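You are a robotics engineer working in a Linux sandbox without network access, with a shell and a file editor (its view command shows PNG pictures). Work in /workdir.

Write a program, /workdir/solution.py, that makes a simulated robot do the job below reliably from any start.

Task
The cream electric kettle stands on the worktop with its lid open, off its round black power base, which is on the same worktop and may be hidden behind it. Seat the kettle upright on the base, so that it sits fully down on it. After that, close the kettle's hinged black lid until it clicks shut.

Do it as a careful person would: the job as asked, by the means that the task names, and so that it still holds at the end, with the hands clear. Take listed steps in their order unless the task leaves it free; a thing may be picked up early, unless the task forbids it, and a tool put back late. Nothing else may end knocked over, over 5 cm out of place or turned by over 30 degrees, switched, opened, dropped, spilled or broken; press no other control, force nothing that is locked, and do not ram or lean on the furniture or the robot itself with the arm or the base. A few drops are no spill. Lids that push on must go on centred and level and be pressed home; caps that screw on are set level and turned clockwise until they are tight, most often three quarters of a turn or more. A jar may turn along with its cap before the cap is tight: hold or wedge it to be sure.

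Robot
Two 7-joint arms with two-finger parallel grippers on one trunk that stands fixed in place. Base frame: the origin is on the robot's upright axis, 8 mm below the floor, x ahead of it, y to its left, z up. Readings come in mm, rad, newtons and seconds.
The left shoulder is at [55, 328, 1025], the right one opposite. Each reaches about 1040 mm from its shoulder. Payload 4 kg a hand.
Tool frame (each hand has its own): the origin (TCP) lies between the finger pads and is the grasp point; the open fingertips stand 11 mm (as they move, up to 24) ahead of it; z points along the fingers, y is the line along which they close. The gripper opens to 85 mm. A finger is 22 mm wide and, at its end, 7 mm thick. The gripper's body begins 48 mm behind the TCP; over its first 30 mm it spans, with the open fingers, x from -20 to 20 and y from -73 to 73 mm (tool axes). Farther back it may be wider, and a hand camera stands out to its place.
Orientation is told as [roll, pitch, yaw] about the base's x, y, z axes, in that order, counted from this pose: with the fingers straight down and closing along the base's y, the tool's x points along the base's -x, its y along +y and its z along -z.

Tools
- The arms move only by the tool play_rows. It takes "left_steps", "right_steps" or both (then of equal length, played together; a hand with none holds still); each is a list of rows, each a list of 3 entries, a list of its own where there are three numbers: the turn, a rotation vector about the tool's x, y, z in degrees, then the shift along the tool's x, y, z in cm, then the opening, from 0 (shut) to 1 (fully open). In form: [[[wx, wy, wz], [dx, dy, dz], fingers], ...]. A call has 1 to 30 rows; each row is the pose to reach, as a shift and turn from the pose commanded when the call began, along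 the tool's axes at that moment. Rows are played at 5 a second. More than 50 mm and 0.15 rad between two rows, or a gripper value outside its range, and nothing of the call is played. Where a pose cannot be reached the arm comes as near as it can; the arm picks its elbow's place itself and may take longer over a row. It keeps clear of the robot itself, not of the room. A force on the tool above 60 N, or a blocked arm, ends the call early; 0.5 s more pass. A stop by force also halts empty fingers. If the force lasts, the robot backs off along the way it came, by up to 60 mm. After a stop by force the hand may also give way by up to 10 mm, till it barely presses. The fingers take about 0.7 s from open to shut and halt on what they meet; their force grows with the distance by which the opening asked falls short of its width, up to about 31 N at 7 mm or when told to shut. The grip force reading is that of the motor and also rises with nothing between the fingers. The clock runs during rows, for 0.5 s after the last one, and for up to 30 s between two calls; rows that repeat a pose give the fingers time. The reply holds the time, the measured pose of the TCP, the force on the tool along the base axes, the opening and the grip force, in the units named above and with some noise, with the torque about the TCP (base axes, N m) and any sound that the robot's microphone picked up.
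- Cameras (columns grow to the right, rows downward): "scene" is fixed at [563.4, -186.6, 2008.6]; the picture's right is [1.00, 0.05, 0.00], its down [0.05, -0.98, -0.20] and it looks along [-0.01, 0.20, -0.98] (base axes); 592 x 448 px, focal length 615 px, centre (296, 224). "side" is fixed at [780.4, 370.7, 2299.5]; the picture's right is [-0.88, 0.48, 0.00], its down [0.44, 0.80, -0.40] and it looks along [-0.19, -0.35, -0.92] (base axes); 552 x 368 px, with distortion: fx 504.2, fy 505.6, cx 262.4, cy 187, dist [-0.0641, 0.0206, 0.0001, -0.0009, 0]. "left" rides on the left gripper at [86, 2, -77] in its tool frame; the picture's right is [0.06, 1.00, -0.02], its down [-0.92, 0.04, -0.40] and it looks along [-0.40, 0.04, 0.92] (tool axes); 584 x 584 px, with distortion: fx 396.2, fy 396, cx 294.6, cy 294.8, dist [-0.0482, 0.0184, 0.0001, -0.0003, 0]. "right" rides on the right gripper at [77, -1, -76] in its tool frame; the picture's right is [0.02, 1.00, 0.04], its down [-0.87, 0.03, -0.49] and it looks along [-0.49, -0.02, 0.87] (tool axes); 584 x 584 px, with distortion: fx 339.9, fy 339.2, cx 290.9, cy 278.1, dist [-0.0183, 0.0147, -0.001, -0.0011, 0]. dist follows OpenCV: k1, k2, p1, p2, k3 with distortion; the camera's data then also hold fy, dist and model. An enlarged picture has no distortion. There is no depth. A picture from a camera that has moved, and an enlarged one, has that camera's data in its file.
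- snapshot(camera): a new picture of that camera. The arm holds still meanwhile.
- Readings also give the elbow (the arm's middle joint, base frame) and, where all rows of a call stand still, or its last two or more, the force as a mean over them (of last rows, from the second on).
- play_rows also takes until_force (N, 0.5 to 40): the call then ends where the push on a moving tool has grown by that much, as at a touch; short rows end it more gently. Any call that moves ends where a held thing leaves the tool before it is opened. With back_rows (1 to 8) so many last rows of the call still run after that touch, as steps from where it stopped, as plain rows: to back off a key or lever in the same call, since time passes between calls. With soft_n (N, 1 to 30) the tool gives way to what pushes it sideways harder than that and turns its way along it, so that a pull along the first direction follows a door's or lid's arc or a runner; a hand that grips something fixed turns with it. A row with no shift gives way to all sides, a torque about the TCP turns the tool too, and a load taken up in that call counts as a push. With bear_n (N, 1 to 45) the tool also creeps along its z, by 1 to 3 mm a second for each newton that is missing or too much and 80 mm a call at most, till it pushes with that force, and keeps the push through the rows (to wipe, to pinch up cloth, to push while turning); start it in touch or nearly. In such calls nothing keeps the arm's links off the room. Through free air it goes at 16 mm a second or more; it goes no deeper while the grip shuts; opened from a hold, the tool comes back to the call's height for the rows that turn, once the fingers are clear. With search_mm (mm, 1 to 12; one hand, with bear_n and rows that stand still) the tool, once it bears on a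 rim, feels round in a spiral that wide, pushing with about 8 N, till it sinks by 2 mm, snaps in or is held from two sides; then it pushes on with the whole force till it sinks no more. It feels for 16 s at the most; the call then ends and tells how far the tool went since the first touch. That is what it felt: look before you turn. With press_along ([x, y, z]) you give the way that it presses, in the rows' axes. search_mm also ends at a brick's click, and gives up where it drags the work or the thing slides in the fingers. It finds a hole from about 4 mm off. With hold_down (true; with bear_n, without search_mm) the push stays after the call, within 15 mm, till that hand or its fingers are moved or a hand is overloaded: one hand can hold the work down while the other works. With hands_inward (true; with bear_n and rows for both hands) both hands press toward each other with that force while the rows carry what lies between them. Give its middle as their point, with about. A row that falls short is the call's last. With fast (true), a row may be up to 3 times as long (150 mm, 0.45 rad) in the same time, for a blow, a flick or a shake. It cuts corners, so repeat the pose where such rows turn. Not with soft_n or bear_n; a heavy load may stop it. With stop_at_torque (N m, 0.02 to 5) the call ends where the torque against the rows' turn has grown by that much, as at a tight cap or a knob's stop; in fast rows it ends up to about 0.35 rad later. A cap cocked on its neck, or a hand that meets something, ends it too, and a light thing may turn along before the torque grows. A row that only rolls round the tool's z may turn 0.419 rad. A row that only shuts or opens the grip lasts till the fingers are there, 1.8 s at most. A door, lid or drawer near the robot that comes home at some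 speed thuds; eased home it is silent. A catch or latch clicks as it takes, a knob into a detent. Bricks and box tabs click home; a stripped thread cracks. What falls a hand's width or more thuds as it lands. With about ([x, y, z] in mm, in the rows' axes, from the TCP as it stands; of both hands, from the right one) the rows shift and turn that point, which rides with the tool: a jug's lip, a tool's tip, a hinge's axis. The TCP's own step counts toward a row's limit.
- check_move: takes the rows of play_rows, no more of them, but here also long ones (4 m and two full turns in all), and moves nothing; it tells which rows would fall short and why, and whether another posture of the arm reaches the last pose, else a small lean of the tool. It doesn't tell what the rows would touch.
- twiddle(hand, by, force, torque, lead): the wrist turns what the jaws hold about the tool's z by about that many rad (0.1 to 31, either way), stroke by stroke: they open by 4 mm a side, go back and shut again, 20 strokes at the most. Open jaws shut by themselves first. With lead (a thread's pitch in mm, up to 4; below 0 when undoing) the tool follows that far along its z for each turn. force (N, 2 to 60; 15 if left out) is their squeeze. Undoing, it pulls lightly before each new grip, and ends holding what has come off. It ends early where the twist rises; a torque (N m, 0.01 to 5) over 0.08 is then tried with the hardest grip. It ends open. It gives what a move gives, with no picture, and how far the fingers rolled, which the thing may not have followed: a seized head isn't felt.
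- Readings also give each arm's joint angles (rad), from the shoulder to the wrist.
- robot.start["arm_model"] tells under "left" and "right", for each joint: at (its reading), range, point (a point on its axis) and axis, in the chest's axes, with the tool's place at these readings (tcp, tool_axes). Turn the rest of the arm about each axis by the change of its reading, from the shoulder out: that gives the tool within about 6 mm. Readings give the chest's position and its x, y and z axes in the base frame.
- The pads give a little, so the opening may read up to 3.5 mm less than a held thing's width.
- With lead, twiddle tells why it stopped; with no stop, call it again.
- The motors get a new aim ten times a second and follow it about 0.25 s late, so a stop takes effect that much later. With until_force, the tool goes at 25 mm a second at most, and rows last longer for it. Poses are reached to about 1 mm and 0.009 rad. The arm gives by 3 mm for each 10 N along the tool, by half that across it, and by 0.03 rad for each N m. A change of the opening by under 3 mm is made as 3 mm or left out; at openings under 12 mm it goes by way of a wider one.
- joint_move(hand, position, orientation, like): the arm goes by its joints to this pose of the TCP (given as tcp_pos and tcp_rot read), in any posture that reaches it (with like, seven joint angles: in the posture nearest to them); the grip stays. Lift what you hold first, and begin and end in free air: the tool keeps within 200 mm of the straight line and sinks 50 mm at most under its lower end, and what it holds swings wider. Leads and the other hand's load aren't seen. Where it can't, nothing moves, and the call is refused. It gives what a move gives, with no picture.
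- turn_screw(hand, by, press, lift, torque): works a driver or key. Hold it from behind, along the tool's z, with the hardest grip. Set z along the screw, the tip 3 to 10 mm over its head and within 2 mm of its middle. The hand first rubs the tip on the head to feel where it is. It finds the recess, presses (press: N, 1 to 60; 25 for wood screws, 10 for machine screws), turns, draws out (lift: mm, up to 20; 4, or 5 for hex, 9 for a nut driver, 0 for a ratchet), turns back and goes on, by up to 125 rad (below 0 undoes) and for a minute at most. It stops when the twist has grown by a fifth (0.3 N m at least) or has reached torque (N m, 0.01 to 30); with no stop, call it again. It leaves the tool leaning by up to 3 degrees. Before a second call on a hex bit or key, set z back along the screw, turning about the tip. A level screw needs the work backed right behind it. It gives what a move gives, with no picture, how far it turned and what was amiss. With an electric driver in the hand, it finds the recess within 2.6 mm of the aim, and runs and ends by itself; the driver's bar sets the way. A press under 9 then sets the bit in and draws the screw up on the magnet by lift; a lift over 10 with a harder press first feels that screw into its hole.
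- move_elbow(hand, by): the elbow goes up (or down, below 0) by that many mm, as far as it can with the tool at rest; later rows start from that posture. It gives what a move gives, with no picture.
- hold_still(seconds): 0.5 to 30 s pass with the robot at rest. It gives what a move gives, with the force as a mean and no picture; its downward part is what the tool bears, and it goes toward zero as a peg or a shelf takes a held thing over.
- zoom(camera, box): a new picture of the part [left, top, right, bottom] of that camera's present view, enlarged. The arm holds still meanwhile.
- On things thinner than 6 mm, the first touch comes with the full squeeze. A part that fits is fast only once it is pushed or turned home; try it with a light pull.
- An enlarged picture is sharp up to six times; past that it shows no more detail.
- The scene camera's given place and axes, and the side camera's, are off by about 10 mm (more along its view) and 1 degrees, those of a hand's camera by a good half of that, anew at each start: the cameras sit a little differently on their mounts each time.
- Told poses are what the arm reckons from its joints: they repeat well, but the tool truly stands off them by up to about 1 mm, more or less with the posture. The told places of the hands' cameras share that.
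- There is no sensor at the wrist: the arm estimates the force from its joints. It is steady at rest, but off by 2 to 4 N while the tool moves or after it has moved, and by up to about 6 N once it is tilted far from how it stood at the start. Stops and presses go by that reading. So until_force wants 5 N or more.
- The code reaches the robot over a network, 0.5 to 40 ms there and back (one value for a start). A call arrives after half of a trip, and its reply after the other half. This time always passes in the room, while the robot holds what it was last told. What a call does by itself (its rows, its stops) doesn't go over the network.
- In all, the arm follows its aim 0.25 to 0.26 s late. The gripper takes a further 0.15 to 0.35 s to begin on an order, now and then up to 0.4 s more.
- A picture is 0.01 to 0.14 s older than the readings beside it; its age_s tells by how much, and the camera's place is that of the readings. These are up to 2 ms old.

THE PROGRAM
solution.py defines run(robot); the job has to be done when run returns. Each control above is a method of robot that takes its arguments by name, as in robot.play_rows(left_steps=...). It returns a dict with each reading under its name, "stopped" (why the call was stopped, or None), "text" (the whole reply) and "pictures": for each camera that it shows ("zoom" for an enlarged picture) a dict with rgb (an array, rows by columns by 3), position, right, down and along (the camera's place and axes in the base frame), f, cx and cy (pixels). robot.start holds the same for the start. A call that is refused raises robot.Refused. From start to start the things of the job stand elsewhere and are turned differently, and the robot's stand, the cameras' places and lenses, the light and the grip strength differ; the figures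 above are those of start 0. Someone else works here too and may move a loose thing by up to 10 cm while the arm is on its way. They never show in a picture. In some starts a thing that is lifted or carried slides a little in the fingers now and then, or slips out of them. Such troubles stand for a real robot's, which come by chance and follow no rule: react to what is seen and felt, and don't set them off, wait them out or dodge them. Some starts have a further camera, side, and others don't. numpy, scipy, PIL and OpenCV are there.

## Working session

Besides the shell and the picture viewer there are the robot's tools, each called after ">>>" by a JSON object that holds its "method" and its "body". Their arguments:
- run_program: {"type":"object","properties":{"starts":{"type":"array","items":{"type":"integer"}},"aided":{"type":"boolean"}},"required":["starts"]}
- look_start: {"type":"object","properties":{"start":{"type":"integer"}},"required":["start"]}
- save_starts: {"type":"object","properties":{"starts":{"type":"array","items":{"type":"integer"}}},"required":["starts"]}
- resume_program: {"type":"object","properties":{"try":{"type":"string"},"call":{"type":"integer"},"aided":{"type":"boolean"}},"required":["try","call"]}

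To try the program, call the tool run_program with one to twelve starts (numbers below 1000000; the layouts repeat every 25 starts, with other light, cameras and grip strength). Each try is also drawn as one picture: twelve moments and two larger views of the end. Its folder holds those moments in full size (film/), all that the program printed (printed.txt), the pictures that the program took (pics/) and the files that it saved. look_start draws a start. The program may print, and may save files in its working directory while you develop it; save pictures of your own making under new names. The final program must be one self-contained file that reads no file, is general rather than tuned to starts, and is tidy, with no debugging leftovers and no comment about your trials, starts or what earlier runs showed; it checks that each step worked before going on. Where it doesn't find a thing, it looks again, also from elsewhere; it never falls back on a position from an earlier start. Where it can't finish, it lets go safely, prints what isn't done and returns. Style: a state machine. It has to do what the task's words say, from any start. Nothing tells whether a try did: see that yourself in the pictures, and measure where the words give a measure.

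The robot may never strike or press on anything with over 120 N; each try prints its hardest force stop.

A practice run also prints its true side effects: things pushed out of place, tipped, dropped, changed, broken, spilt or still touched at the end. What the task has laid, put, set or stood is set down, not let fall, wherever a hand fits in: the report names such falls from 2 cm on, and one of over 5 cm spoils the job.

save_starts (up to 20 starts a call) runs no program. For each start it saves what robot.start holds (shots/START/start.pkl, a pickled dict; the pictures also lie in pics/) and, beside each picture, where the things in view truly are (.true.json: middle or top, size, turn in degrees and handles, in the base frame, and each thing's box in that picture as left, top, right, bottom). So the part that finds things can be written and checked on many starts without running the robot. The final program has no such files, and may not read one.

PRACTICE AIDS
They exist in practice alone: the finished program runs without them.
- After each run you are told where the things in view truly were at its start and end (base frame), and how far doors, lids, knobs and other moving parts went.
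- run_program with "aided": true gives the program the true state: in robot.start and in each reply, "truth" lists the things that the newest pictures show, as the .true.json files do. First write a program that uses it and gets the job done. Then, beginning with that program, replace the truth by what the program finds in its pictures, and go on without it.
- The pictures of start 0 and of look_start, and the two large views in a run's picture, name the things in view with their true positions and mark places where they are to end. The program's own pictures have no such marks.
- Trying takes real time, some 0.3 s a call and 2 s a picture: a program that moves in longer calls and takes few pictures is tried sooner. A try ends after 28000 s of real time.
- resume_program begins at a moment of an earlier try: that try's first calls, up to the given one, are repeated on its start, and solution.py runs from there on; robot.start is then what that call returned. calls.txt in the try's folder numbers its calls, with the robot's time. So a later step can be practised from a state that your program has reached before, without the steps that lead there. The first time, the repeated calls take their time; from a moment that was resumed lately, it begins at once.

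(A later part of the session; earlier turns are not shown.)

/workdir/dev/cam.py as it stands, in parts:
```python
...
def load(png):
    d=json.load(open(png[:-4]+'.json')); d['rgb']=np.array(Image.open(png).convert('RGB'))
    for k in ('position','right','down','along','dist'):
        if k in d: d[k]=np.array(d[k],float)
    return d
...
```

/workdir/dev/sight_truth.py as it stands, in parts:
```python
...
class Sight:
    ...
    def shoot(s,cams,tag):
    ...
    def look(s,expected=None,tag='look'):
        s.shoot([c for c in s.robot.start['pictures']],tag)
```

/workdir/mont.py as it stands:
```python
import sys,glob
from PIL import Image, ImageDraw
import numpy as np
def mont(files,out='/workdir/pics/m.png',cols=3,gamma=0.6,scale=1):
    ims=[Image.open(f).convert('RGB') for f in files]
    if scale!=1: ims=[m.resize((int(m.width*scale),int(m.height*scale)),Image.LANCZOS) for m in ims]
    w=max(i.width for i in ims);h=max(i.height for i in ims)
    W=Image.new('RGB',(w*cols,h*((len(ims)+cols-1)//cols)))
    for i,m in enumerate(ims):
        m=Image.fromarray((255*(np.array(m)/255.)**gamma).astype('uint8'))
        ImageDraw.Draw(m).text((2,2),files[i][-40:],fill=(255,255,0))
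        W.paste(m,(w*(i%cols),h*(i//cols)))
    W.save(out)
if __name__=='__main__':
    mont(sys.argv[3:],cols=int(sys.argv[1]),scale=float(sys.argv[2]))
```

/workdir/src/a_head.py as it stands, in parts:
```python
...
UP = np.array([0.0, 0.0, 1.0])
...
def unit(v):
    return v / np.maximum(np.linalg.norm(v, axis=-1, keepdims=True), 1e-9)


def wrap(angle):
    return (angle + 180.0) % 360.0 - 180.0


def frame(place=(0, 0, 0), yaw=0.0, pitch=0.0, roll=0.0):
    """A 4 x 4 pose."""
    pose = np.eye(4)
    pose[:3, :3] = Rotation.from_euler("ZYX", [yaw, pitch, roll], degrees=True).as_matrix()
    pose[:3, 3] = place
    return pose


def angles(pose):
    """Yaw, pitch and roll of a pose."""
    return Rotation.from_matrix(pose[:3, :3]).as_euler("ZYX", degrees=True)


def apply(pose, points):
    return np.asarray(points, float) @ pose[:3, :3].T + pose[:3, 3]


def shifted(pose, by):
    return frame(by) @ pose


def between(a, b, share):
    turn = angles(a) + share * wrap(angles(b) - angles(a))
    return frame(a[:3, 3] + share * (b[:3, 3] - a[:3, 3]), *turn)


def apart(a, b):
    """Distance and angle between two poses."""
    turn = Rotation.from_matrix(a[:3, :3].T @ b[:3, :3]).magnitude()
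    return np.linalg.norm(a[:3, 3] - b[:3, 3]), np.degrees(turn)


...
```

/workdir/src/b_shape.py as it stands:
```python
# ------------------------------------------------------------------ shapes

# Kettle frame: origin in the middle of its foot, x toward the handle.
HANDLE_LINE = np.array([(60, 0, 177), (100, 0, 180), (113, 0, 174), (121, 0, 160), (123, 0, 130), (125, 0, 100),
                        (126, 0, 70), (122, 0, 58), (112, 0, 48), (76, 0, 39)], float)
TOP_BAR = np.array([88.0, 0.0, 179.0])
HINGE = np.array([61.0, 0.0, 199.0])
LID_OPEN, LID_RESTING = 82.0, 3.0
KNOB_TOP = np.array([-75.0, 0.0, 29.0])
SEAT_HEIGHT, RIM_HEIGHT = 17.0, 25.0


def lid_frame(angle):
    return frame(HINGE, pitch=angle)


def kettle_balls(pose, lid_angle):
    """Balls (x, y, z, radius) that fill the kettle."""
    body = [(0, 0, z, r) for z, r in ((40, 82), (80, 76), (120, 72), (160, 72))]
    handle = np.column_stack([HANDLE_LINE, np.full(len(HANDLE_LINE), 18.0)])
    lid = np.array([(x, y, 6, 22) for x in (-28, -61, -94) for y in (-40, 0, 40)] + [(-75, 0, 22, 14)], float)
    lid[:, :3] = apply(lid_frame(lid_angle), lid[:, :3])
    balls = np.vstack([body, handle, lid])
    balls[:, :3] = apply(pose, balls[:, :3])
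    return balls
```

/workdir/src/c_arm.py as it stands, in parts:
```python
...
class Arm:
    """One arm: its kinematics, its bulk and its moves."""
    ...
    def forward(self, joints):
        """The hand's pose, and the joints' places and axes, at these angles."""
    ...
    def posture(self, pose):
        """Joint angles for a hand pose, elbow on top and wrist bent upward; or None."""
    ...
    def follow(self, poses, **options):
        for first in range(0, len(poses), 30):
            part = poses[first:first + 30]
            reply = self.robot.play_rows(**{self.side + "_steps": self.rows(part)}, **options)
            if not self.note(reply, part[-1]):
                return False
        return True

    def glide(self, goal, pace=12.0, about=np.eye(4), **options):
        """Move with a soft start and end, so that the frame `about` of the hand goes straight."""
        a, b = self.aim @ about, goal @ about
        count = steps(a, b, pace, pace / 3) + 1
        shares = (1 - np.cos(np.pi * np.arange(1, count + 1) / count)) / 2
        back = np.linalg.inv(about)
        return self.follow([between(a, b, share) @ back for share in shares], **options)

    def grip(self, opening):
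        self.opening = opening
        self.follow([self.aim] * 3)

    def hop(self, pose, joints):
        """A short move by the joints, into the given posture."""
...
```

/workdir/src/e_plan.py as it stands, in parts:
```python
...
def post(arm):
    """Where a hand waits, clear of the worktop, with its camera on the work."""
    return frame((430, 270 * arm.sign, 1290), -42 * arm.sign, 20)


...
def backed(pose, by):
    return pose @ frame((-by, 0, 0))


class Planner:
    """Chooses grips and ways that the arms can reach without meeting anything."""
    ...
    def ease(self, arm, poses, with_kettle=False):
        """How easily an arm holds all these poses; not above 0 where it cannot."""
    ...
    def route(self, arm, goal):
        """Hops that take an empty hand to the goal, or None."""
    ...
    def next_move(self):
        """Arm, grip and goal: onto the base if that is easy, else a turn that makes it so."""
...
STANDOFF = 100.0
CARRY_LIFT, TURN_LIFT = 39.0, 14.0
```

```bash
cd /workdir && cat > dev/job0.py <<'E'
def show(A,tag):
    L=A.reply;h=A.side
    print(tag,h,'t',L['t'],'p',L[h+'_tcp_pos'],'aim',A.aim[:3,3].round(1),'F',L[h+'_wrist_force'],'w',L[h+'_grip_width'],L[h+'_grip_force'],L['stopped'],'q',L[h+'_joint angles'],{k:v for k,v in L.items() if not k.startswith(('left_','right_','chest','left j','right j','stopped')) and k not in ('t','text','truth','pictures','arm_model')})
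def aimed(eye,target,roll):
    pose=frame(eye,0,0,roll); d=unit(target-eye)
    yaw,pitch=np.degrees(np.arctan2(d[1],d[0])),0
    for _ in range(4):
        v=frame(eye,yaw,pitch,roll)[:3,:3]@(0.95,0,-0.3)
        yaw+=wrap(np.degrees(np.arctan2(d[1],d[0])-np.arctan2(v[1],v[0]))); pitch=min(30,pitch+np.degrees(np.arcsin(v[2])-np.arcsin(d[2])))
    return frame(eye,yaw,pitch,roll)
def run(robot):
    arms=[Arm(robot,s) for s in ('left','right')]
    S=Sight(robot,arms)
    for A in arms:
        if A.aim[0,3]>380: A.glide(shifted(A.aim,(370-A.aim[0,3],0,0)),25)
        q0,q1=A.joints,A.posture(post(A))
        for u in (1/3,2/3,1):
            q=q0+u*(q1-q0); A.hop(A.forward(q)[0],q); show(A,'unfold')
    S.look(tag='survey')
    P=Planner(arms,S)
    def travel(A,goal):
        rt=P.route(A,goal)
        if rt is None: print('NO ROUTE',A.side,goal[:3,3],angles(goal),A.posture(goal)); return False
        for pose,q in rt: A.hop(pose,q)
        show(A,'travel %d'%len(rt)); return True
    K=S.kettle[:3,3]; mid=0.6*(K+130*UP)+0.4*S.base
    for A,views in zip(arms,([((20,270,290),-70),((-230,60,360),70)],[((-230,-70,370),-70),((-130,-290,220),70)])):
        for off,roll in views:
            eye=K+off
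            if A.sign<0: eye[0]=min(eye[0],480)
            if travel(A,aimed(eye,mid,roll)): S.shoot([A.side],'survey')
        travel(A,post(A))
    for _ in range(2):
        A,g,goal=P.next_move(); print('PLAN',A.side,angles(g),goal[:3,3],angles(goal))
        A.grip(50)
        assert travel(A,backed(S.kettle@g,STANDOFF)); S.look(tag='standoff')
        A.glide(backed(S.kettle@g,45)); S.shoot([A.side],'near')
        ok=A.glide(S.kettle@g,until_force=10); show(A,'in'); assert ok
        A.grip(0); show(A,'shut'); S.shoot(['side'],'shut')
        seat=goal[2,3]>S.base[2]+5; lift=CARRY_LIFT if seat else TURN_LIFT
        A.glide(shifted(A.aim,lift*UP),6); show(A,'lift'); S.look(tag='lift')
        ok=A.glide(shifted(goal,(S.base[2]+lift-goal[2,3])*UP)@g,about=np.linalg.inv(g)); show(A,'carry'); assert ok
        S.look(tag='hover')
        A.glide(shifted(goal,-1*UP)@g,4,until_force=20); show(A,'down'); S.shoot(['side'],'down')
        A.grip(50); show(A,'open')
        A.glide(backed(A.aim,STANDOFF),10); show(A,'out')
        S.look(tag='released')
        if seat: break
        travel(A,post(A))
    best=None
    for B in arms:
        for off in range(-90,91,15):
            for pitch in (10,25):
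                a,b=[S.kettle@frame((x,0,245),180+off,pitch)@frame((-15,0,0)) for x in (140,5)]
                e=min(P.ease(B,[a],True),P.ease(B,[b]),50)-0.1*abs(off)+(10 if B is A else 0)
                if best is None or e>best[0]: best=(e,B,a,b,off,pitch)
    e,B,a,b,off,pitch=best; print('PUSH',e,B.side,off,pitch)
    if B is not A: travel(A,post(A))
    A=B; A.grip(0); assert travel(A,a)
    for u in (0.55,0.65,0.75,0.85,1):
        A.glide(between(a,b,u),6); show(A,'push'); S.shoot(['scene'],'push')
    A.glide(shifted(A.aim,30*UP)); S.look(tag='tipped')
    best=None
    knob=apply(S.kettle@lid_frame(3),KNOB_TOP)
    for az in range(-90,46,15):
        for pitch in (0,15,30):
            a=frame(knob+35*UP,az,pitch)@frame((-8,0,11)); e=min(P.ease(A,[a],True),40)+0.2*pitch-0.05*apart(a,A.aim)[1]
            if best is None or e>best[0]: best=(e,a,az,pitch)
    e,a,az,pitch=best; print('PRESS',e,az,pitch)
    assert travel(A,a)
    A.glide(shifted(a,-45*UP),3,until_force=6); show(A,'touch'); S.shoot(['scene'],'touch')
    for i in range(12):
        A.follow([shifted(A.aim,-1.5*UP)]*3); show(A,'press')
        if 'click' in A.reply['text']: print(A.reply['text']); break
    S.look(tag='pressed')
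    A.glide(a); travel(A,post(A)); S.look(tag='end')
E
cat src/a_head.py src/b_shape.py src/c_arm.py dev/sight_truth.py src/e_plan.py dev/job0.py > solution.py
```

```text
(no output)
```

>>> {"method": "run_program", "body": {"starts": [10,3], "aided": true}}

```text
start 10: the program ran to its end; ended at 195 s after 127 calls; force stops 0; side effects: none; picture: runs/006_start10/film.png
truly, at the start (base frame, mm): kettle middle [618.0, -2.0, 1004.0], turned 176.0 degrees; kettle base top [871.0, -14.0, 923.0], turned -1.0 degrees; kettle lid middle [596.0, 0.0, 1162.0], turned to 82.0 degrees (shut 0.0, open 82.0); towel warmer door middle [694.0, -421.0, 1105.0], turned to 0.0 degrees (shut 0.0, open 110.0); sponge middle [645.0, 214.0, 922.0]; kettle switch middle [602.0, 96.0, 928.0], turned to 0.0 degrees (shut 0.0, open 14.0)
truly, at the end (base frame, mm): kettle middle [838.0, -14.0, 1020.0], turned 180.0 degrees; kettle lid middle [866.0, -14.0, 1121.0], turned to -0.0 degrees (shut 0.0, open 82.0); towel warmer door middle [694.0, -421.0, 1105.0], turned to 0.0 degrees (shut 0.0, open 110.0); sponge middle [645.0, 214.0, 922.0]; dish cloth middle [851.0, -423.0, 1247.0], its own corners [[719.0, -286.0, 1247.0], [713.0, -546.0, 1248.0], [975.0, -555.0, 1247.0], [981.0, -295.0, 1249.0]], 100% lying open
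truly, parts that move: kettle lid turns from 0 (shut) to 82 (open) degrees: 82 at the start, -0 to 82 on the way, -0 at the end; towel warmer door turns from 0 (shut) to 110 (open) degrees: 0 at the start, 0 to 0 on the way, 0 at the end; kettle switch turns from 0 (shut) to 14 (open) degrees: 0 at the start, 0 to 0 on the way, 0 at the end; soap dispenser pump slides from 0 (shut) to 12 (open) mm: -0 at the start, -0 to -0 on the way, -0 at the end; tap spout turns from 0 (shut) to 60 (open) degrees: 0 at the start, 0 to 0 on the way, 0 at the end
 3.4] w 0.0 28.3 None q [0.593, 0.838, 0.023, 0.935, -1.744, -0.559, 1.592] {}
press left t 170.1 p [876.8, -13.8, 1166.0] aim [ 876.8  -13.6 1160.9] F [6.2, -1.1, 4.1] w 0.0 28.4 None q [0.595, 0.838, 0.026, 0.937, -1.74, -0.557, 1.587] {}
press left t 171.2 p [876.8, -13.8, 1165.9] aim [ 876.8  -13.6 1159.4] F [6.2, -1.2, 4.8] w 0.0 28.2 None q [0.595, 0.838, 0.028, 0.939, -1.737, -0.557, 1.581] {}
press left t 172.3 p [876.8, -13.8, 1165.7] aim [ 876.8  -13.6 1157.9] F [6.4, -1.1, 5.4] w 0.0 28.0 None q [0.597, 0.838, 0.03, 0.941, -1.733, -0.555, 1.576] {}
press left t 173.4 p [876.8, -13.8, 1165.7] aim [ 876.8  -13.6 1156.4] F [6.5, -1.1, 6.9] w 0.0 27.7 None q [0.599, 0.838, 0.035, 0.944, -1.726, -0.552, 1.564] {}
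press left t 174.6 p [876.8, -13.8, 1165.5] aim [ 876.8  -13.6 1154.9] F [6.7, -1.1, 7.7] w 0.0 27.8 None q [0.599, 0.838, 0.037, 0.946, -1.723, -0.552, 1.559] {}
press left t 175.7 p [876.8, -13.8, 1165.4] aim [ 876.8  -13.6 1153.4] F [6.8, -1.2, 8.2] w 0.0 27.7 None q [0.6, 0.838, 0.038, 0.948, -1.719, -0.55, 1.553] {}
press left t 176.8 p [877.8, -13.9, 1162.5] aim [ 876.8  -13.6 1151.9] F [8.0, -1.0, 8.2] w 0.0 27.8 None q [0.6, 0.841, 0.042, 0.949, -1.712, -0.546, 1.543] {'heard': 'click'}
t: 176.8
left_tcp_pos: [877.8, -13.9, 1162.5]
left_tcp_rot: [0.017, 1.328, -3.128]
left_wrist_force: [8.0, -1.0, 8.2]
left_mean force: [7.9, -1.0, 8.15]
left_wrist_torque: [-0.24, -0.47, -0.08]
left_grip_width: 0.0
left_grip_force: 27.8
left_joint angles: [0.6, 0.841, 0.042, 0.949, -1.712, -0.546, 1.543]
left_elbow: [322.0, 157.1, 1305.1]
right_tcp_pos: [430.2, -270.1, 1290.0]
right_tcp_rot: [0.007, 1.22, -2.397]
right_wrist_force: [-1.1, 4.6, -2.1]
right_mean force: [-1.19, 4.62, -2.07]
right_wrist_torque: [-0.19, -0.44, -0.71]
right_grip_width: 85.2
right_grip_force: 0.1
right_joint angles: [-0.675, -0.257, 0.033, 1.941, 1.918, -1.412, -1.506]
right_elbow: [-27.0, -267.1, 1431.9]
left joints allow a turn about the tool's z of: [1.396, -5.236]
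chest position: [-0.3, 0.1, 1024.9]
chest axes: [[1.0, 0.0, 0.0002], [0.0, 1.0, 0.0], [-0.0002, 0.0, 1.0]]
heard: click
  TRUE pressed [838.0, -14.0, 1020.0] 180.0 0 [922.0, 1118.0] axis [869.5 -14.  922. ] base [871. -14. 906.] lid -0.0
travel 4 left t 195.0 p [430.1, 270.0, 1289.7] aim [ 430.  270. 1290.] F [2.7, 1.5, -4.4] w 0.0 30.0 None q [-0.681, -0.262, 0.03, 1.948, 1.911, -1.408, -1.506] {}
  TRUE end [838.0, -14.0, 1020.0] 180.0 0 [922.0, 1118.0] axis [869.5 -14.  922. ] base [871. -14. 906.] lid -0.0

start 3: the program ran to its end; ended at 215 s after 169 calls; force stops 0; side effects: none; picture: runs/006_start3/film.png
truly, at the start (base frame, mm): kettle middle [672.0, -66.0, 998.0], turned -5.0 degrees; kettle base top [978.0, -108.0, 917.0], turned 71.0 degrees; kettle lid middle [693.0, -67.0, 1157.0], turned to 82.0 degrees (shut 0.0, open 82.0); towel warmer door middle [658.0, -477.0, 1099.0], turned to 0.0 degrees (shut 0.0, open 110.0); sponge middle [622.0, 172.0, 917.0]; kettle switch middle [687.0, -164.0, 922.0], turned to -0.0 degrees (shut 0.0, open 14.0); towel warmer switch middle [642.0, -625.0, 934.0], turned to -7.0 degrees (shut -7.0, open 7.0)
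truly, at the end (base frame, mm): kettle middle [970.0, -76.0, 1014.0], turned 105.0 degrees; kettle lid middle [976.0, -103.0, 1115.0], turned to -0.0 degrees (shut 0.0, open 82.0); towel warmer door middle [658.0, -477.0, 1099.0], turned to 0.0 degrees (shut 0.0, open 110.0); sponge middle [622.0, 172.0, 917.0]; dish cloth middle [814.0, -495.0, 1241.0], its own corners [[696.0, -344.0, 1242.0], [664.0, -603.0, 1242.0], [924.0, -639.0, 1241.0], [957.0, -381.0, 1243.0]], 100% lying open
truly, parts that move: kettle lid turns from 0 (shut) to 82 (open) degrees: 82 at the start, -0 to 82 on the way, -0 at the end; towel warmer door turns from 0 (shut) to 110 (open) degrees: 0 at the start, 0 to 0 on the way, 0 at the end; kettle switch turns from 0 (shut) to 14 (open) degrees: -0 at the start, -0 to -0 on the way, 0 at the end; towel warmer switch turns from -7 (shut) to 7 (open) degrees: -7 at the start, -7 to -7 on the way, -7 at the end; soap dispenser pump slides from 0 (shut) to 13 (open) mm: -0 at the start, -0 to -0 on the way, -0 at the end; tap spout turns from 0 (shut) to 60 (open) degrees: 0 at the start, 0 to 0 on the way, 0 at the end; tap lever turns from 0 (shut) to 40 (open) degrees: 0 at the start, 0 to 0 on the way, 0 at the end
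-0.778, -0.497, 0.728] {}
press right t 184.7 p [972.8, -118.6, 1156.2] aim [ 972.8 -118.5 1153.5] F [4.0, 2.7, 0.9] w 0.0 22.4 None q [0.33, 0.965, -0.016, 0.967, -0.775, -0.501, 0.724] {}
press right t 185.8 p [972.9, -118.7, 1155.8] aim [ 972.8 -118.5 1152. ] F [4.5, 2.7, 2.2] w 0.0 21.8 None q [0.328, 0.965, -0.017, 0.969, -0.768, -0.504, 0.719] {}
press right t 186.9 p [972.9, -118.8, 1155.6] aim [ 972.8 -118.5 1150.5] F [4.5, 2.9, 2.8] w 0.0 17.9 None q [0.328, 0.967, -0.019, 0.969, -0.764, -0.506, 0.716] {}
press right t 188.0 p [972.9, -118.8, 1155.5] aim [ 972.8 -118.5 1149. ] F [1.9, 2.4, 3.4] w 0.0 17.9 None q [0.328, 0.967, -0.017, 0.969, -0.764, -0.506, 0.716] {}
press right t 189.1 p [972.9, -119.0, 1155.3] aim [ 972.8 -118.5 1147.5] F [2.3, 2.5, 4.6] w 0.0 18.2 None q [0.328, 0.969, -0.019, 0.97, -0.759, -0.51, 0.709] {}
press right t 190.2 p [973.1, -119.9, 1153.2] aim [ 972.8 -118.5 1146. ] F [4.3, 2.3, 5.4] w 0.0 17.8 None q [0.328, 0.97, -0.019, 0.972, -0.754, -0.513, 0.705] {'heard': 'click'}
t: 190.2
left_tcp_pos: [430.2, 270.3, 1289.6]
left_tcp_rot: [0.014, 1.22, 2.421]
left_wrist_force: [-1.4, 1.9, 1.1]
left_mean force: [-1.35, 1.89, 1.12]
left_wrist_torque: [-0.12, -0.14, -0.36]
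left_grip_width: 50.0
left_grip_force: 0.2
left_joint angles: [-0.679, -0.258, 0.03, 1.941, 1.918, -1.412, -1.513]
left_elbow: [-26.8, 267.0, 1431.9]
right_tcp_pos: [973.1, -119.9, 1153.2]
right_tcp_rot: [-2.925, 1.559, 0.211]
right_wrist_force: [4.3, 2.3, 5.4]
right_mean force: [3.59, 1.93, 5.17]
right_wrist_torque: [-0.28, -0.45, -0.27]
right_grip_width: 0.0
right_grip_force: 17.8
right_joint angles: [0.328, 0.97, -0.019, 0.972, -0.754, -0.513, 0.705]
right_elbow: [390.0, -224.0, 1263.0]
right joints allow a turn about the tool's z of: [5.76, -6.283]
chest position: [-0.1, 0.2, 1024.8]
chest axes: [[1.0, 0.0, 0.0002], [0.0, 1.0, 0.0], [-0.0002, 0.0, 1.0]]
heard: click
  TRUE pressed [970.0, -76.0, 1014.0] 105.0 0 [916.0, 1112.0] axis [ 978.2 -106.4  916. ] base [ 978. -108.  900.] lid 0.1
solution.py:488: UserWarning: Gimbal lock detected. Setting third angle to zero since it is not possible to uniquely determine all angles.
  A.glide(a); travel(A,post(A)); S.look(tag='end')
travel 6 right t 215.2 p [430.0, -269.8, 1290.2] aim [ 430. -270. 1290.] F [2.5, 1.7, -1.0] w 0.0 21.4 None q [-0.686, -0.26, 0.024, 1.941, 1.916, -1.412, -1.508] {}
  TRUE end [970.0, -76.0, 1014.0] 105.0 0 [916.0, 1112.0] axis [ 978.2 -106.4  916. ] base [ 978. -108.  900.] lid -0.0
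```

```bash
cd /workdir && grep -v -e '^left' -e '^right' -e '^chest' -e '^press' -e survey runs/006_start3/printed.txt | sed 's/ aim [^]]*\]//; s/ None q.*\] / /' | cut -c1-200; grep -e 'NO R' -e 'TRUE push' -e PUSH -e PRESS -e touch -e hover -e 'TRUE lift' runs/006_start10/printed.txt | cut -c1-200
```

```text
unfold left t 3.7 p [459.9, 605.2, 1321.7] F [0.8, -0.3, 1.1] w 85.1 0.1 {}
unfold left t 7.2 p [545.4, 499.8, 1468.3] F [-0.4, 2.0, 2.4] w 85.1 0.1 {}
unfold left t 10.9 p [429.6, 270.1, 1289.6] F [-0.9, 3.0, 2.6] w 85.1 0.1 {}
unfold right t 14.6 p [450.3, -608.4, 1326.3] F [1.5, -1.8, -2.6] w 85.1 0.1 {}
unfold right t 18.1 p [540.0, -503.9, 1473.7] F [0.6, -0.5, -1.7] w 85.1 0.0 {}
unfold right t 21.8 p [430.2, -269.7, 1290.1] F [4.1, 1.8, -1.1] w 85.1 0.0 {}
travel 2 left t 27.1 p [660.5, 206.9, 1190.0] F [-1.5, 2.7, 1.2] w 85.1 0.1 {}
travel 5 left t 50.9 p [410.6, -3.2, 1260.1] F [-1.0, 2.5, 0.9] w 85.1 0.0 {}
travel 2 left t 68.4 p [429.5, 270.4, 1290.7] F [-1.7, 1.2, 2.2] w 85.1 0.0 {}
NO ROUTE right [ 410.61986701 -133.2545941  1270.        ] [ 28.19914781  30.         -70.        ] None
NO ROUTE right [ 480.        -353.2545941 1120.       ] [25.1589456  14.24709898 70.        ] None
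travel 1 right t 69.1 p [430.2, -269.8, 1290.1] F [0.5, 2.5, -2.1] w 85.1 0.0 {}
PLAN left [-75.   0. -90.] [640.61986701 -63.2545941  900.        ] [105.   0.   0.]
travel 3 left t 77.2 p [715.0, 31.9, 1079.3] F [-2.5, 0.9, 2.6] w 50.4 0.1 {}
  TRUE standoff [612.0, -4.0, 998.0] -4.0 0 [900.0, 1096.0] axis [580.6  -1.8 900. ] base [ 978. -108.  900.] lid 81.9
  TRUE near [612.0, -4.0, 998.0] -4.0 0 [900.0, 1096.0] axis [580.6  -1.8 900. ] base [ 978. -108.  900.] lid 81.9
in left t 81.5 p [671.9, -3.8, 1079.0] F [-2.8, 0.1, 1.7] w 50.4 0.1 {}
shut left t 83.2 p [671.4, -3.5, 1078.9] F [-3.4, -0.1, 2.8] w 27.2 28.0 {}
  TRUE shut [612.0, -4.0, 998.0] -4.0 0 [900.0, 1096.0] axis [580.6  -1.8 900. ] base [ 978. -108.  900.] lid 81.8
lift left t 84.5 p [672.1, -3.4, 1091.7] F [-3.1, 0.3, -5.7] w 26.4 27.7 {}
  TRUE lift [620.0, -3.0, 1006.0] -4.0 4 [899.0, 1113.0] axis [ 5.886e+02 -8.000e-01  8.990e+02] base [ 978. -108.  900.] lid 81.8
carry left t 91.1 p [612.1, 23.6, 1092.4] F [0.2, 1.4, -6.1] w 26.4 27.6 {}
  TRUE hover [627.0, -26.0, 1007.0] 104.0 5 [899.0, 1115.0] axis [634.6 -56.6 899. ] base [ 978. -108.  900.] lid 81.7
down left t 92.7 p [612.9, 24.3, 1079.4] F [-0.3, 2.2, 3.0] w 26.4 27.9 {}
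  TRUE down [631.0, -31.0, 998.0] 104.0 0 [900.0, 1096.0] axis [638.6 -61.6 900. ] base [ 978. -108.  900.] lid 81.8
open left t 94.8 p [612.9, 24.2, 1079.4] F [0.3, 0.6, 2.3] w 50.0 0.1 {}
out left t 97.5 p [525.7, -26.3, 1078.0] F [0.2, 1.2, 2.3] w 50.0 0.1 {}
  TRUE released [631.0, -31.0, 998.0] 104.0 0 [900.0, 1096.0] axis [638.6 -61.6 900. ] base [ 978. -108.  900.] lid 81.8
travel 5 left t 117.5 p [430.3, 270.4, 1289.6] F [-0.1, 1.7, 1.4] w 50.0 0.1 {}
PLAN right [-9.50000000e+01  1.27222187e-14 -9.00000000e+01] [ 978. -108.  917.] [105.   0.   0.]
travel 4 right t 134.8 p [513.7, 7.5, 1079.1] F [0.9, 0.6, -1.1] w 50.4 0.0 {}
  TRUE standoff [631.0, -31.0, 998.0] 104.0 0 [900.0, 1096.0] axis [638.6 -61.6 900. ] base [ 978. -108.  900.] lid 81.8
  TRUE near [631.0, -31.0, 998.0] 104.0 0 [900.0, 1096.0] axis [638.6 -61.6 900. ] base [ 978. -108.  900.] lid 81.8
in right t 138.9 p [612.3, 22.7, 1078.6] F [-0.7, 1.7, -1.0] w 50.4 0.0 {}
shut right t 140.7 p [612.2, 22.8, 1079.0] F [-1.3, 1.9, -0.4] w 25.3 27.2 {}
  TRUE shut [631.0, -31.0, 998.0] 104.0 0 [900.0, 1096.0] axis [638.6 -61.6 900. ] base [ 978. -108.  900.] lid 81.8
lift right t 142.8 p [612.4, 23.3, 1117.6] F [2.4, -0.4, -10.6] w 25.3 27.8 {}
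  TRUE lift [631.0, -31.0, 1038.0] 104.0 0 [939.0, 1136.0] axis [638.6 -61.6 939. ] base [ 978. -108.  900.] lid 81.8
carry right t 149.4 p [951.5, -23.0, 1097.0] F [-0.5, 1.1, -8.1] w 25.3 27.3 {}
  TRUE hover [969.0, -78.0, 1017.0] 106.0 2 [915.0, 1119.0] axis [ 977.7 -108.3  915. ] base [ 978. -108.  900.] lid 81.8
down right t 151.4 p [950.3, -23.6, 1095.4] F [0.0, 2.2, -7.0] w 25.3 27.8 {}
  TRUE down [969.0, -77.0, 1015.0] 105.0 1 [916.0, 1115.0] axis [ 977.2 -107.4  916. ] base [ 978. -108.  900.] lid 81.8
open right t 153.1 p [950.6, -23.9, 1095.2] F [2.3, -1.4, -2.7] w 50.7 0.0 {}
out right t 155.8 p [851.9, -41.2, 1095.0] F [2.6, 1.1, -1.0] w 50.7 0.1 {}
  TRUE released [970.0, -76.0, 1014.0] 105.0 0 [916.0, 1112.0] axis [ 978.2 -106.4  916. ] base [ 978. -108.  900.] lid 81.9
PUSH 30.35696532469865 right 75 10
travel 4 right t 165.1 p [926.8, 28.8, 1163.8] F [-0.2, 1.7, -2.8] w 0.0 22.0 {}
push right t 168.4 p [946.2, -43.5, 1164.0] F [0.6, 2.4, -3.5] w 0.0 21.8 {}
  TRUE push [970.0, -76.0, 1014.0] 105.0 0 [916.0, 1112.0] axis [ 978.2 -106.4  916. ] base [ 978. -108.  900.] lid 2.9
push right t 169.8 p [949.6, -55.9, 1163.5] F [2.3, 1.8, -2.4] w 0.0 21.7 {}
  TRUE push [970.0, -76.0, 1014.0] 105.0 0 [916.0, 1112.0] axis [ 978.2 -106.4  916. ] base [ 978. -108.  900.] lid 2.9
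push right t 171.1 p [953.2, -69.0, 1164.0] F [2.0, -0.9, -3.2] w 0.0 21.3 {}
  TRUE push [970.0, -76.0, 1014.0] 105.0 0 [916.0, 1112.0] axis [ 978.2 -106.4  916. ] base [ 978. -108.  900.] lid 2.9
push right t 172.6 p [957.3, -82.7, 1163.8] F [1.6, -0.1, -3.4] w 0.0 21.8 {}
  TRUE push [970.0, -76.0, 1014.0] 105.0 0 [916.0, 1112.0] axis [ 978.2 -106.4  916. ] base [ 978. -108.  900.] lid 2.9
push right t 174.1 p [961.5, -101.6, 1163.7] F [3.0, 3.5, -5.2] w 0.0 21.8 {}
  TRUE push [970.0, -76.0, 1014.0] 105.0 0 [916.0, 1112.0] axis [ 978.2 -106.4  916. ] base [ 978. -108.  900.] lid 2.9
  TRUE tipped [970.0, -76.0, 1014.0] 105.0 0 [916.0, 1112.0] axis [ 978.2 -106.4  916. ] base [ 978. -108.  900.] lid 2.9
PRESS 39.5 0 0
solution.py:482: UserWarning: Gimbal lock detected. Setting third angle to zero since it is not possible to uniquely determine all angles.
  assert travel(A,a)
travel 1 right t 178.5 p [973.6, -118.7, 1193.2] F [0.5, 1.0, -2.1] w 0.0 22.0 {}
touch right t 182.5 p [972.8, -118.5, 1156.5] F [3.8, 2.7, -0.5] w 0.0 22.2 stopped in row 16 (right hand): the force on the tool changed by as much as was asked; the commanded pose now lies on the ro
  TRUE touch [970.0, -76.0, 1014.0] 105.0 0 [916.0, 1112.0] axis [ 978.2 -106.4  916. ] base [ 978. -108.  900.] lid 2.5
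t: 190.2
heard: click
  TRUE pressed [970.0, -76.0, 1014.0] 105.0 0 [916.0, 1112.0] axis [ 978.2 -106.4  916. ] base [ 978. -108.  900.] lid 0.1
solution.py:488: UserWarning: Gimbal lock detected. Setting third angle to zero since it is not possible to uniquely determine all angles.
  A.glide(a); travel(A,post(A)); S.look(tag='end')
travel 6 right t 215.2 p [430.0, -269.8, 1290.2] F [2.5, 1.7, -1.0] w 0.0 21.4 {}
  TRUE end [970.0, -76.0, 1014.0] 105.0 0 [916.0, 1112.0] axis [ 978.2 -106.4  916. ] base [ 978. -108.  900.] lid -0.0
NO ROUTE right [ 480.         -294.19732892 1126.        ] [30.38676189 15.05410211 70.        ] None
  TRUE lift [617.0, -1.0, 1042.0] 176.0 1 [942.0, 1141.0] axis [648.4  -3.2 942. ] base [871. -14. 906.] lid 81.9
  TRUE hover [838.0, -14.0, 1041.0] 180.0 1 [941.0, 1141.0] axis [869.5 -14.  941. ] base [871. -14. 906.] lid 81.9
PUSH 60.0 left 0 10
  TRUE push [838.0, -14.0, 1020.0] 180.0 0 [922.0, 1118.0] axis [869.5 -14.  922. ] base [871. -14. 906.] lid 3.2
  TRUE push [838.0, -14.0, 1020.0] 180.0 0 [922.0, 1118.0] axis [869.5 -14.  922. ] base [871. -14. 906.] lid 2.9
  TRUE push [838.0, -14.0, 1020.0] 180.0 0 [922.0, 1118.0] axis [869.5 -14.  922. ] base [871. -14. 906.] lid 2.9
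  TRUE push [838.0, -14.0, 1020.0] 180.0 0 [922.0, 1118.0] axis [869.5 -14.  922. ] base [871. -14. 906.] lid 2.9
  TRUE push [838.0, -14.0, 1020.0] 180.0 0 [922.0, 1118.0] axis [869.5 -14.  922. ] base [871. -14. 906.] lid 2.9
PRESS 42.75 0 15
touch left t 165.5 p [876.8, -13.6, 1166.9] aim [ 876.8  -13.6 1166.9] F [5.1, -0.4, 0.2] w 0.0 28.0 stopped in row 15 (left hand): the force on the tool changed by as much as was asked; the commanded
  TRUE touch [838.0, -14.0, 1020.0] 180.0 0 [922.0, 1118.0] axis [869.5 -14.  922. ] base [871. -14. 906.] lid 2.7
```

View /workdir/runs/006_start3/film.png

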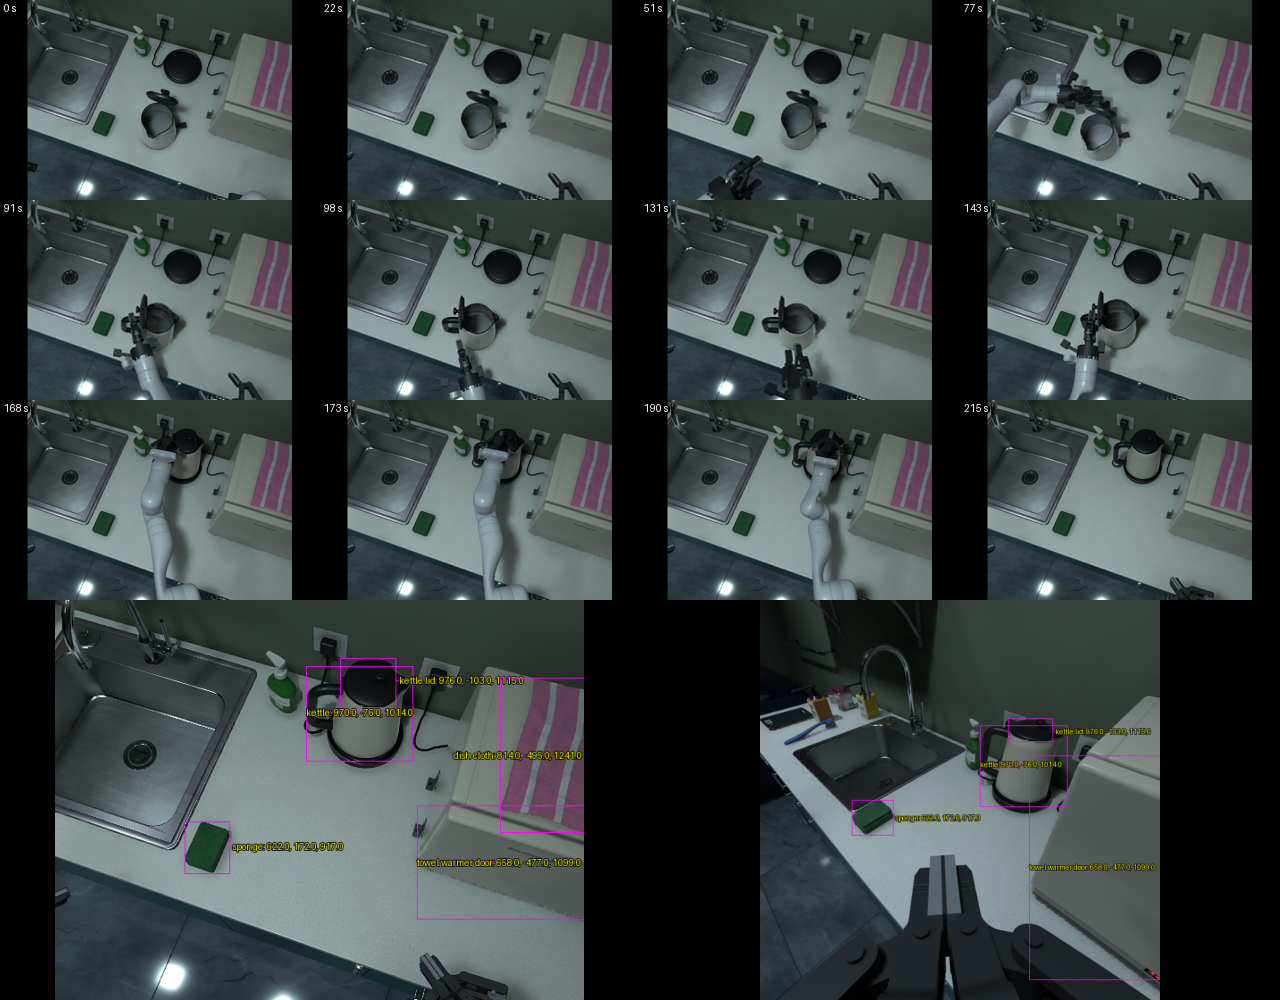

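```bash
cd /workdir && grep -e '^carry' -e '^lift' -e '^down' runs/006_start3/printed.txt; python3 -c "
import pickle,glob
for f in sorted(glob.glob('runs/006_start3/look*hover.pkl'))[1:]:
    print(pickle.load(open(f,'rb'))[0]['rep']['text'])
from PIL import Image
fs=[]
for f in sorted(glob.glob('runs/006_start3/look*.pkl')):
    if any(t in f for t in('hover','standoff')):
        for d in pickle.load(open(f,'rb')):
            n='/tmp/%s_%s.png'%(f.split('/')[-1][:-4],d['cam']); Image.fromarray((d['zoom'] or d['pic'])['rgb']).save(n); fs.append(n)
import mont; mont.mont(fs,cols=4,scale=.8)
"
```

```text
lift left t 84.5 p [672.1, -3.4, 1091.7] aim [ 671.9   -3.3 1093. ] F [-3.1, 0.3, -5.7] w 26.4 27.7 None q [0.028, 0.859, -0.042, 1.431, 1.433, -1.365, -2.396] {}
carry left t 91.1 p [612.1, 23.6, 1092.4] aim [ 612.3   23.6 1093. ] F [0.2, 1.4, -6.1] w 26.4 27.6 None q [1.215, 0.85, 0.342, 1.501, -1.714, -1.349, -0.733] {}
down left t 92.7 p [612.9, 24.3, 1079.4] aim [ 612.3   23.6 1078. ] F [-0.3, 2.2, 3.0] w 26.4 27.9 None q [1.211, 0.869, 0.339, 1.508, -1.714, -1.344, -0.782] {}
lift right t 142.8 p [612.4, 23.3, 1117.6] aim [ 612.4   23.  1118. ] F [2.4, -0.4, -10.6] w 25.3 27.8 None q [0.967, 0.553, 0.106, 2.016, -0.826, -1.114, 1.944] {}
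carry right t 149.4 p [951.5, -23.0, 1097.0] aim [ 950.3  -23.9 1118. ] F [-0.5, 1.1, -8.1] w 25.3 27.3 None q [0.473, 1.021, 0.157, 1.023, -0.492, -0.469, 1.885] {}
down right t 151.4 p [950.3, -23.6, 1095.4] aim [ 950.3  -23.9 1095. ] F [0.0, 2.2, -7.0] w 25.3 27.8 None q [0.471, 1.028, 0.152, 1.037, -0.468, -0.511, 1.859] {}
taken
```

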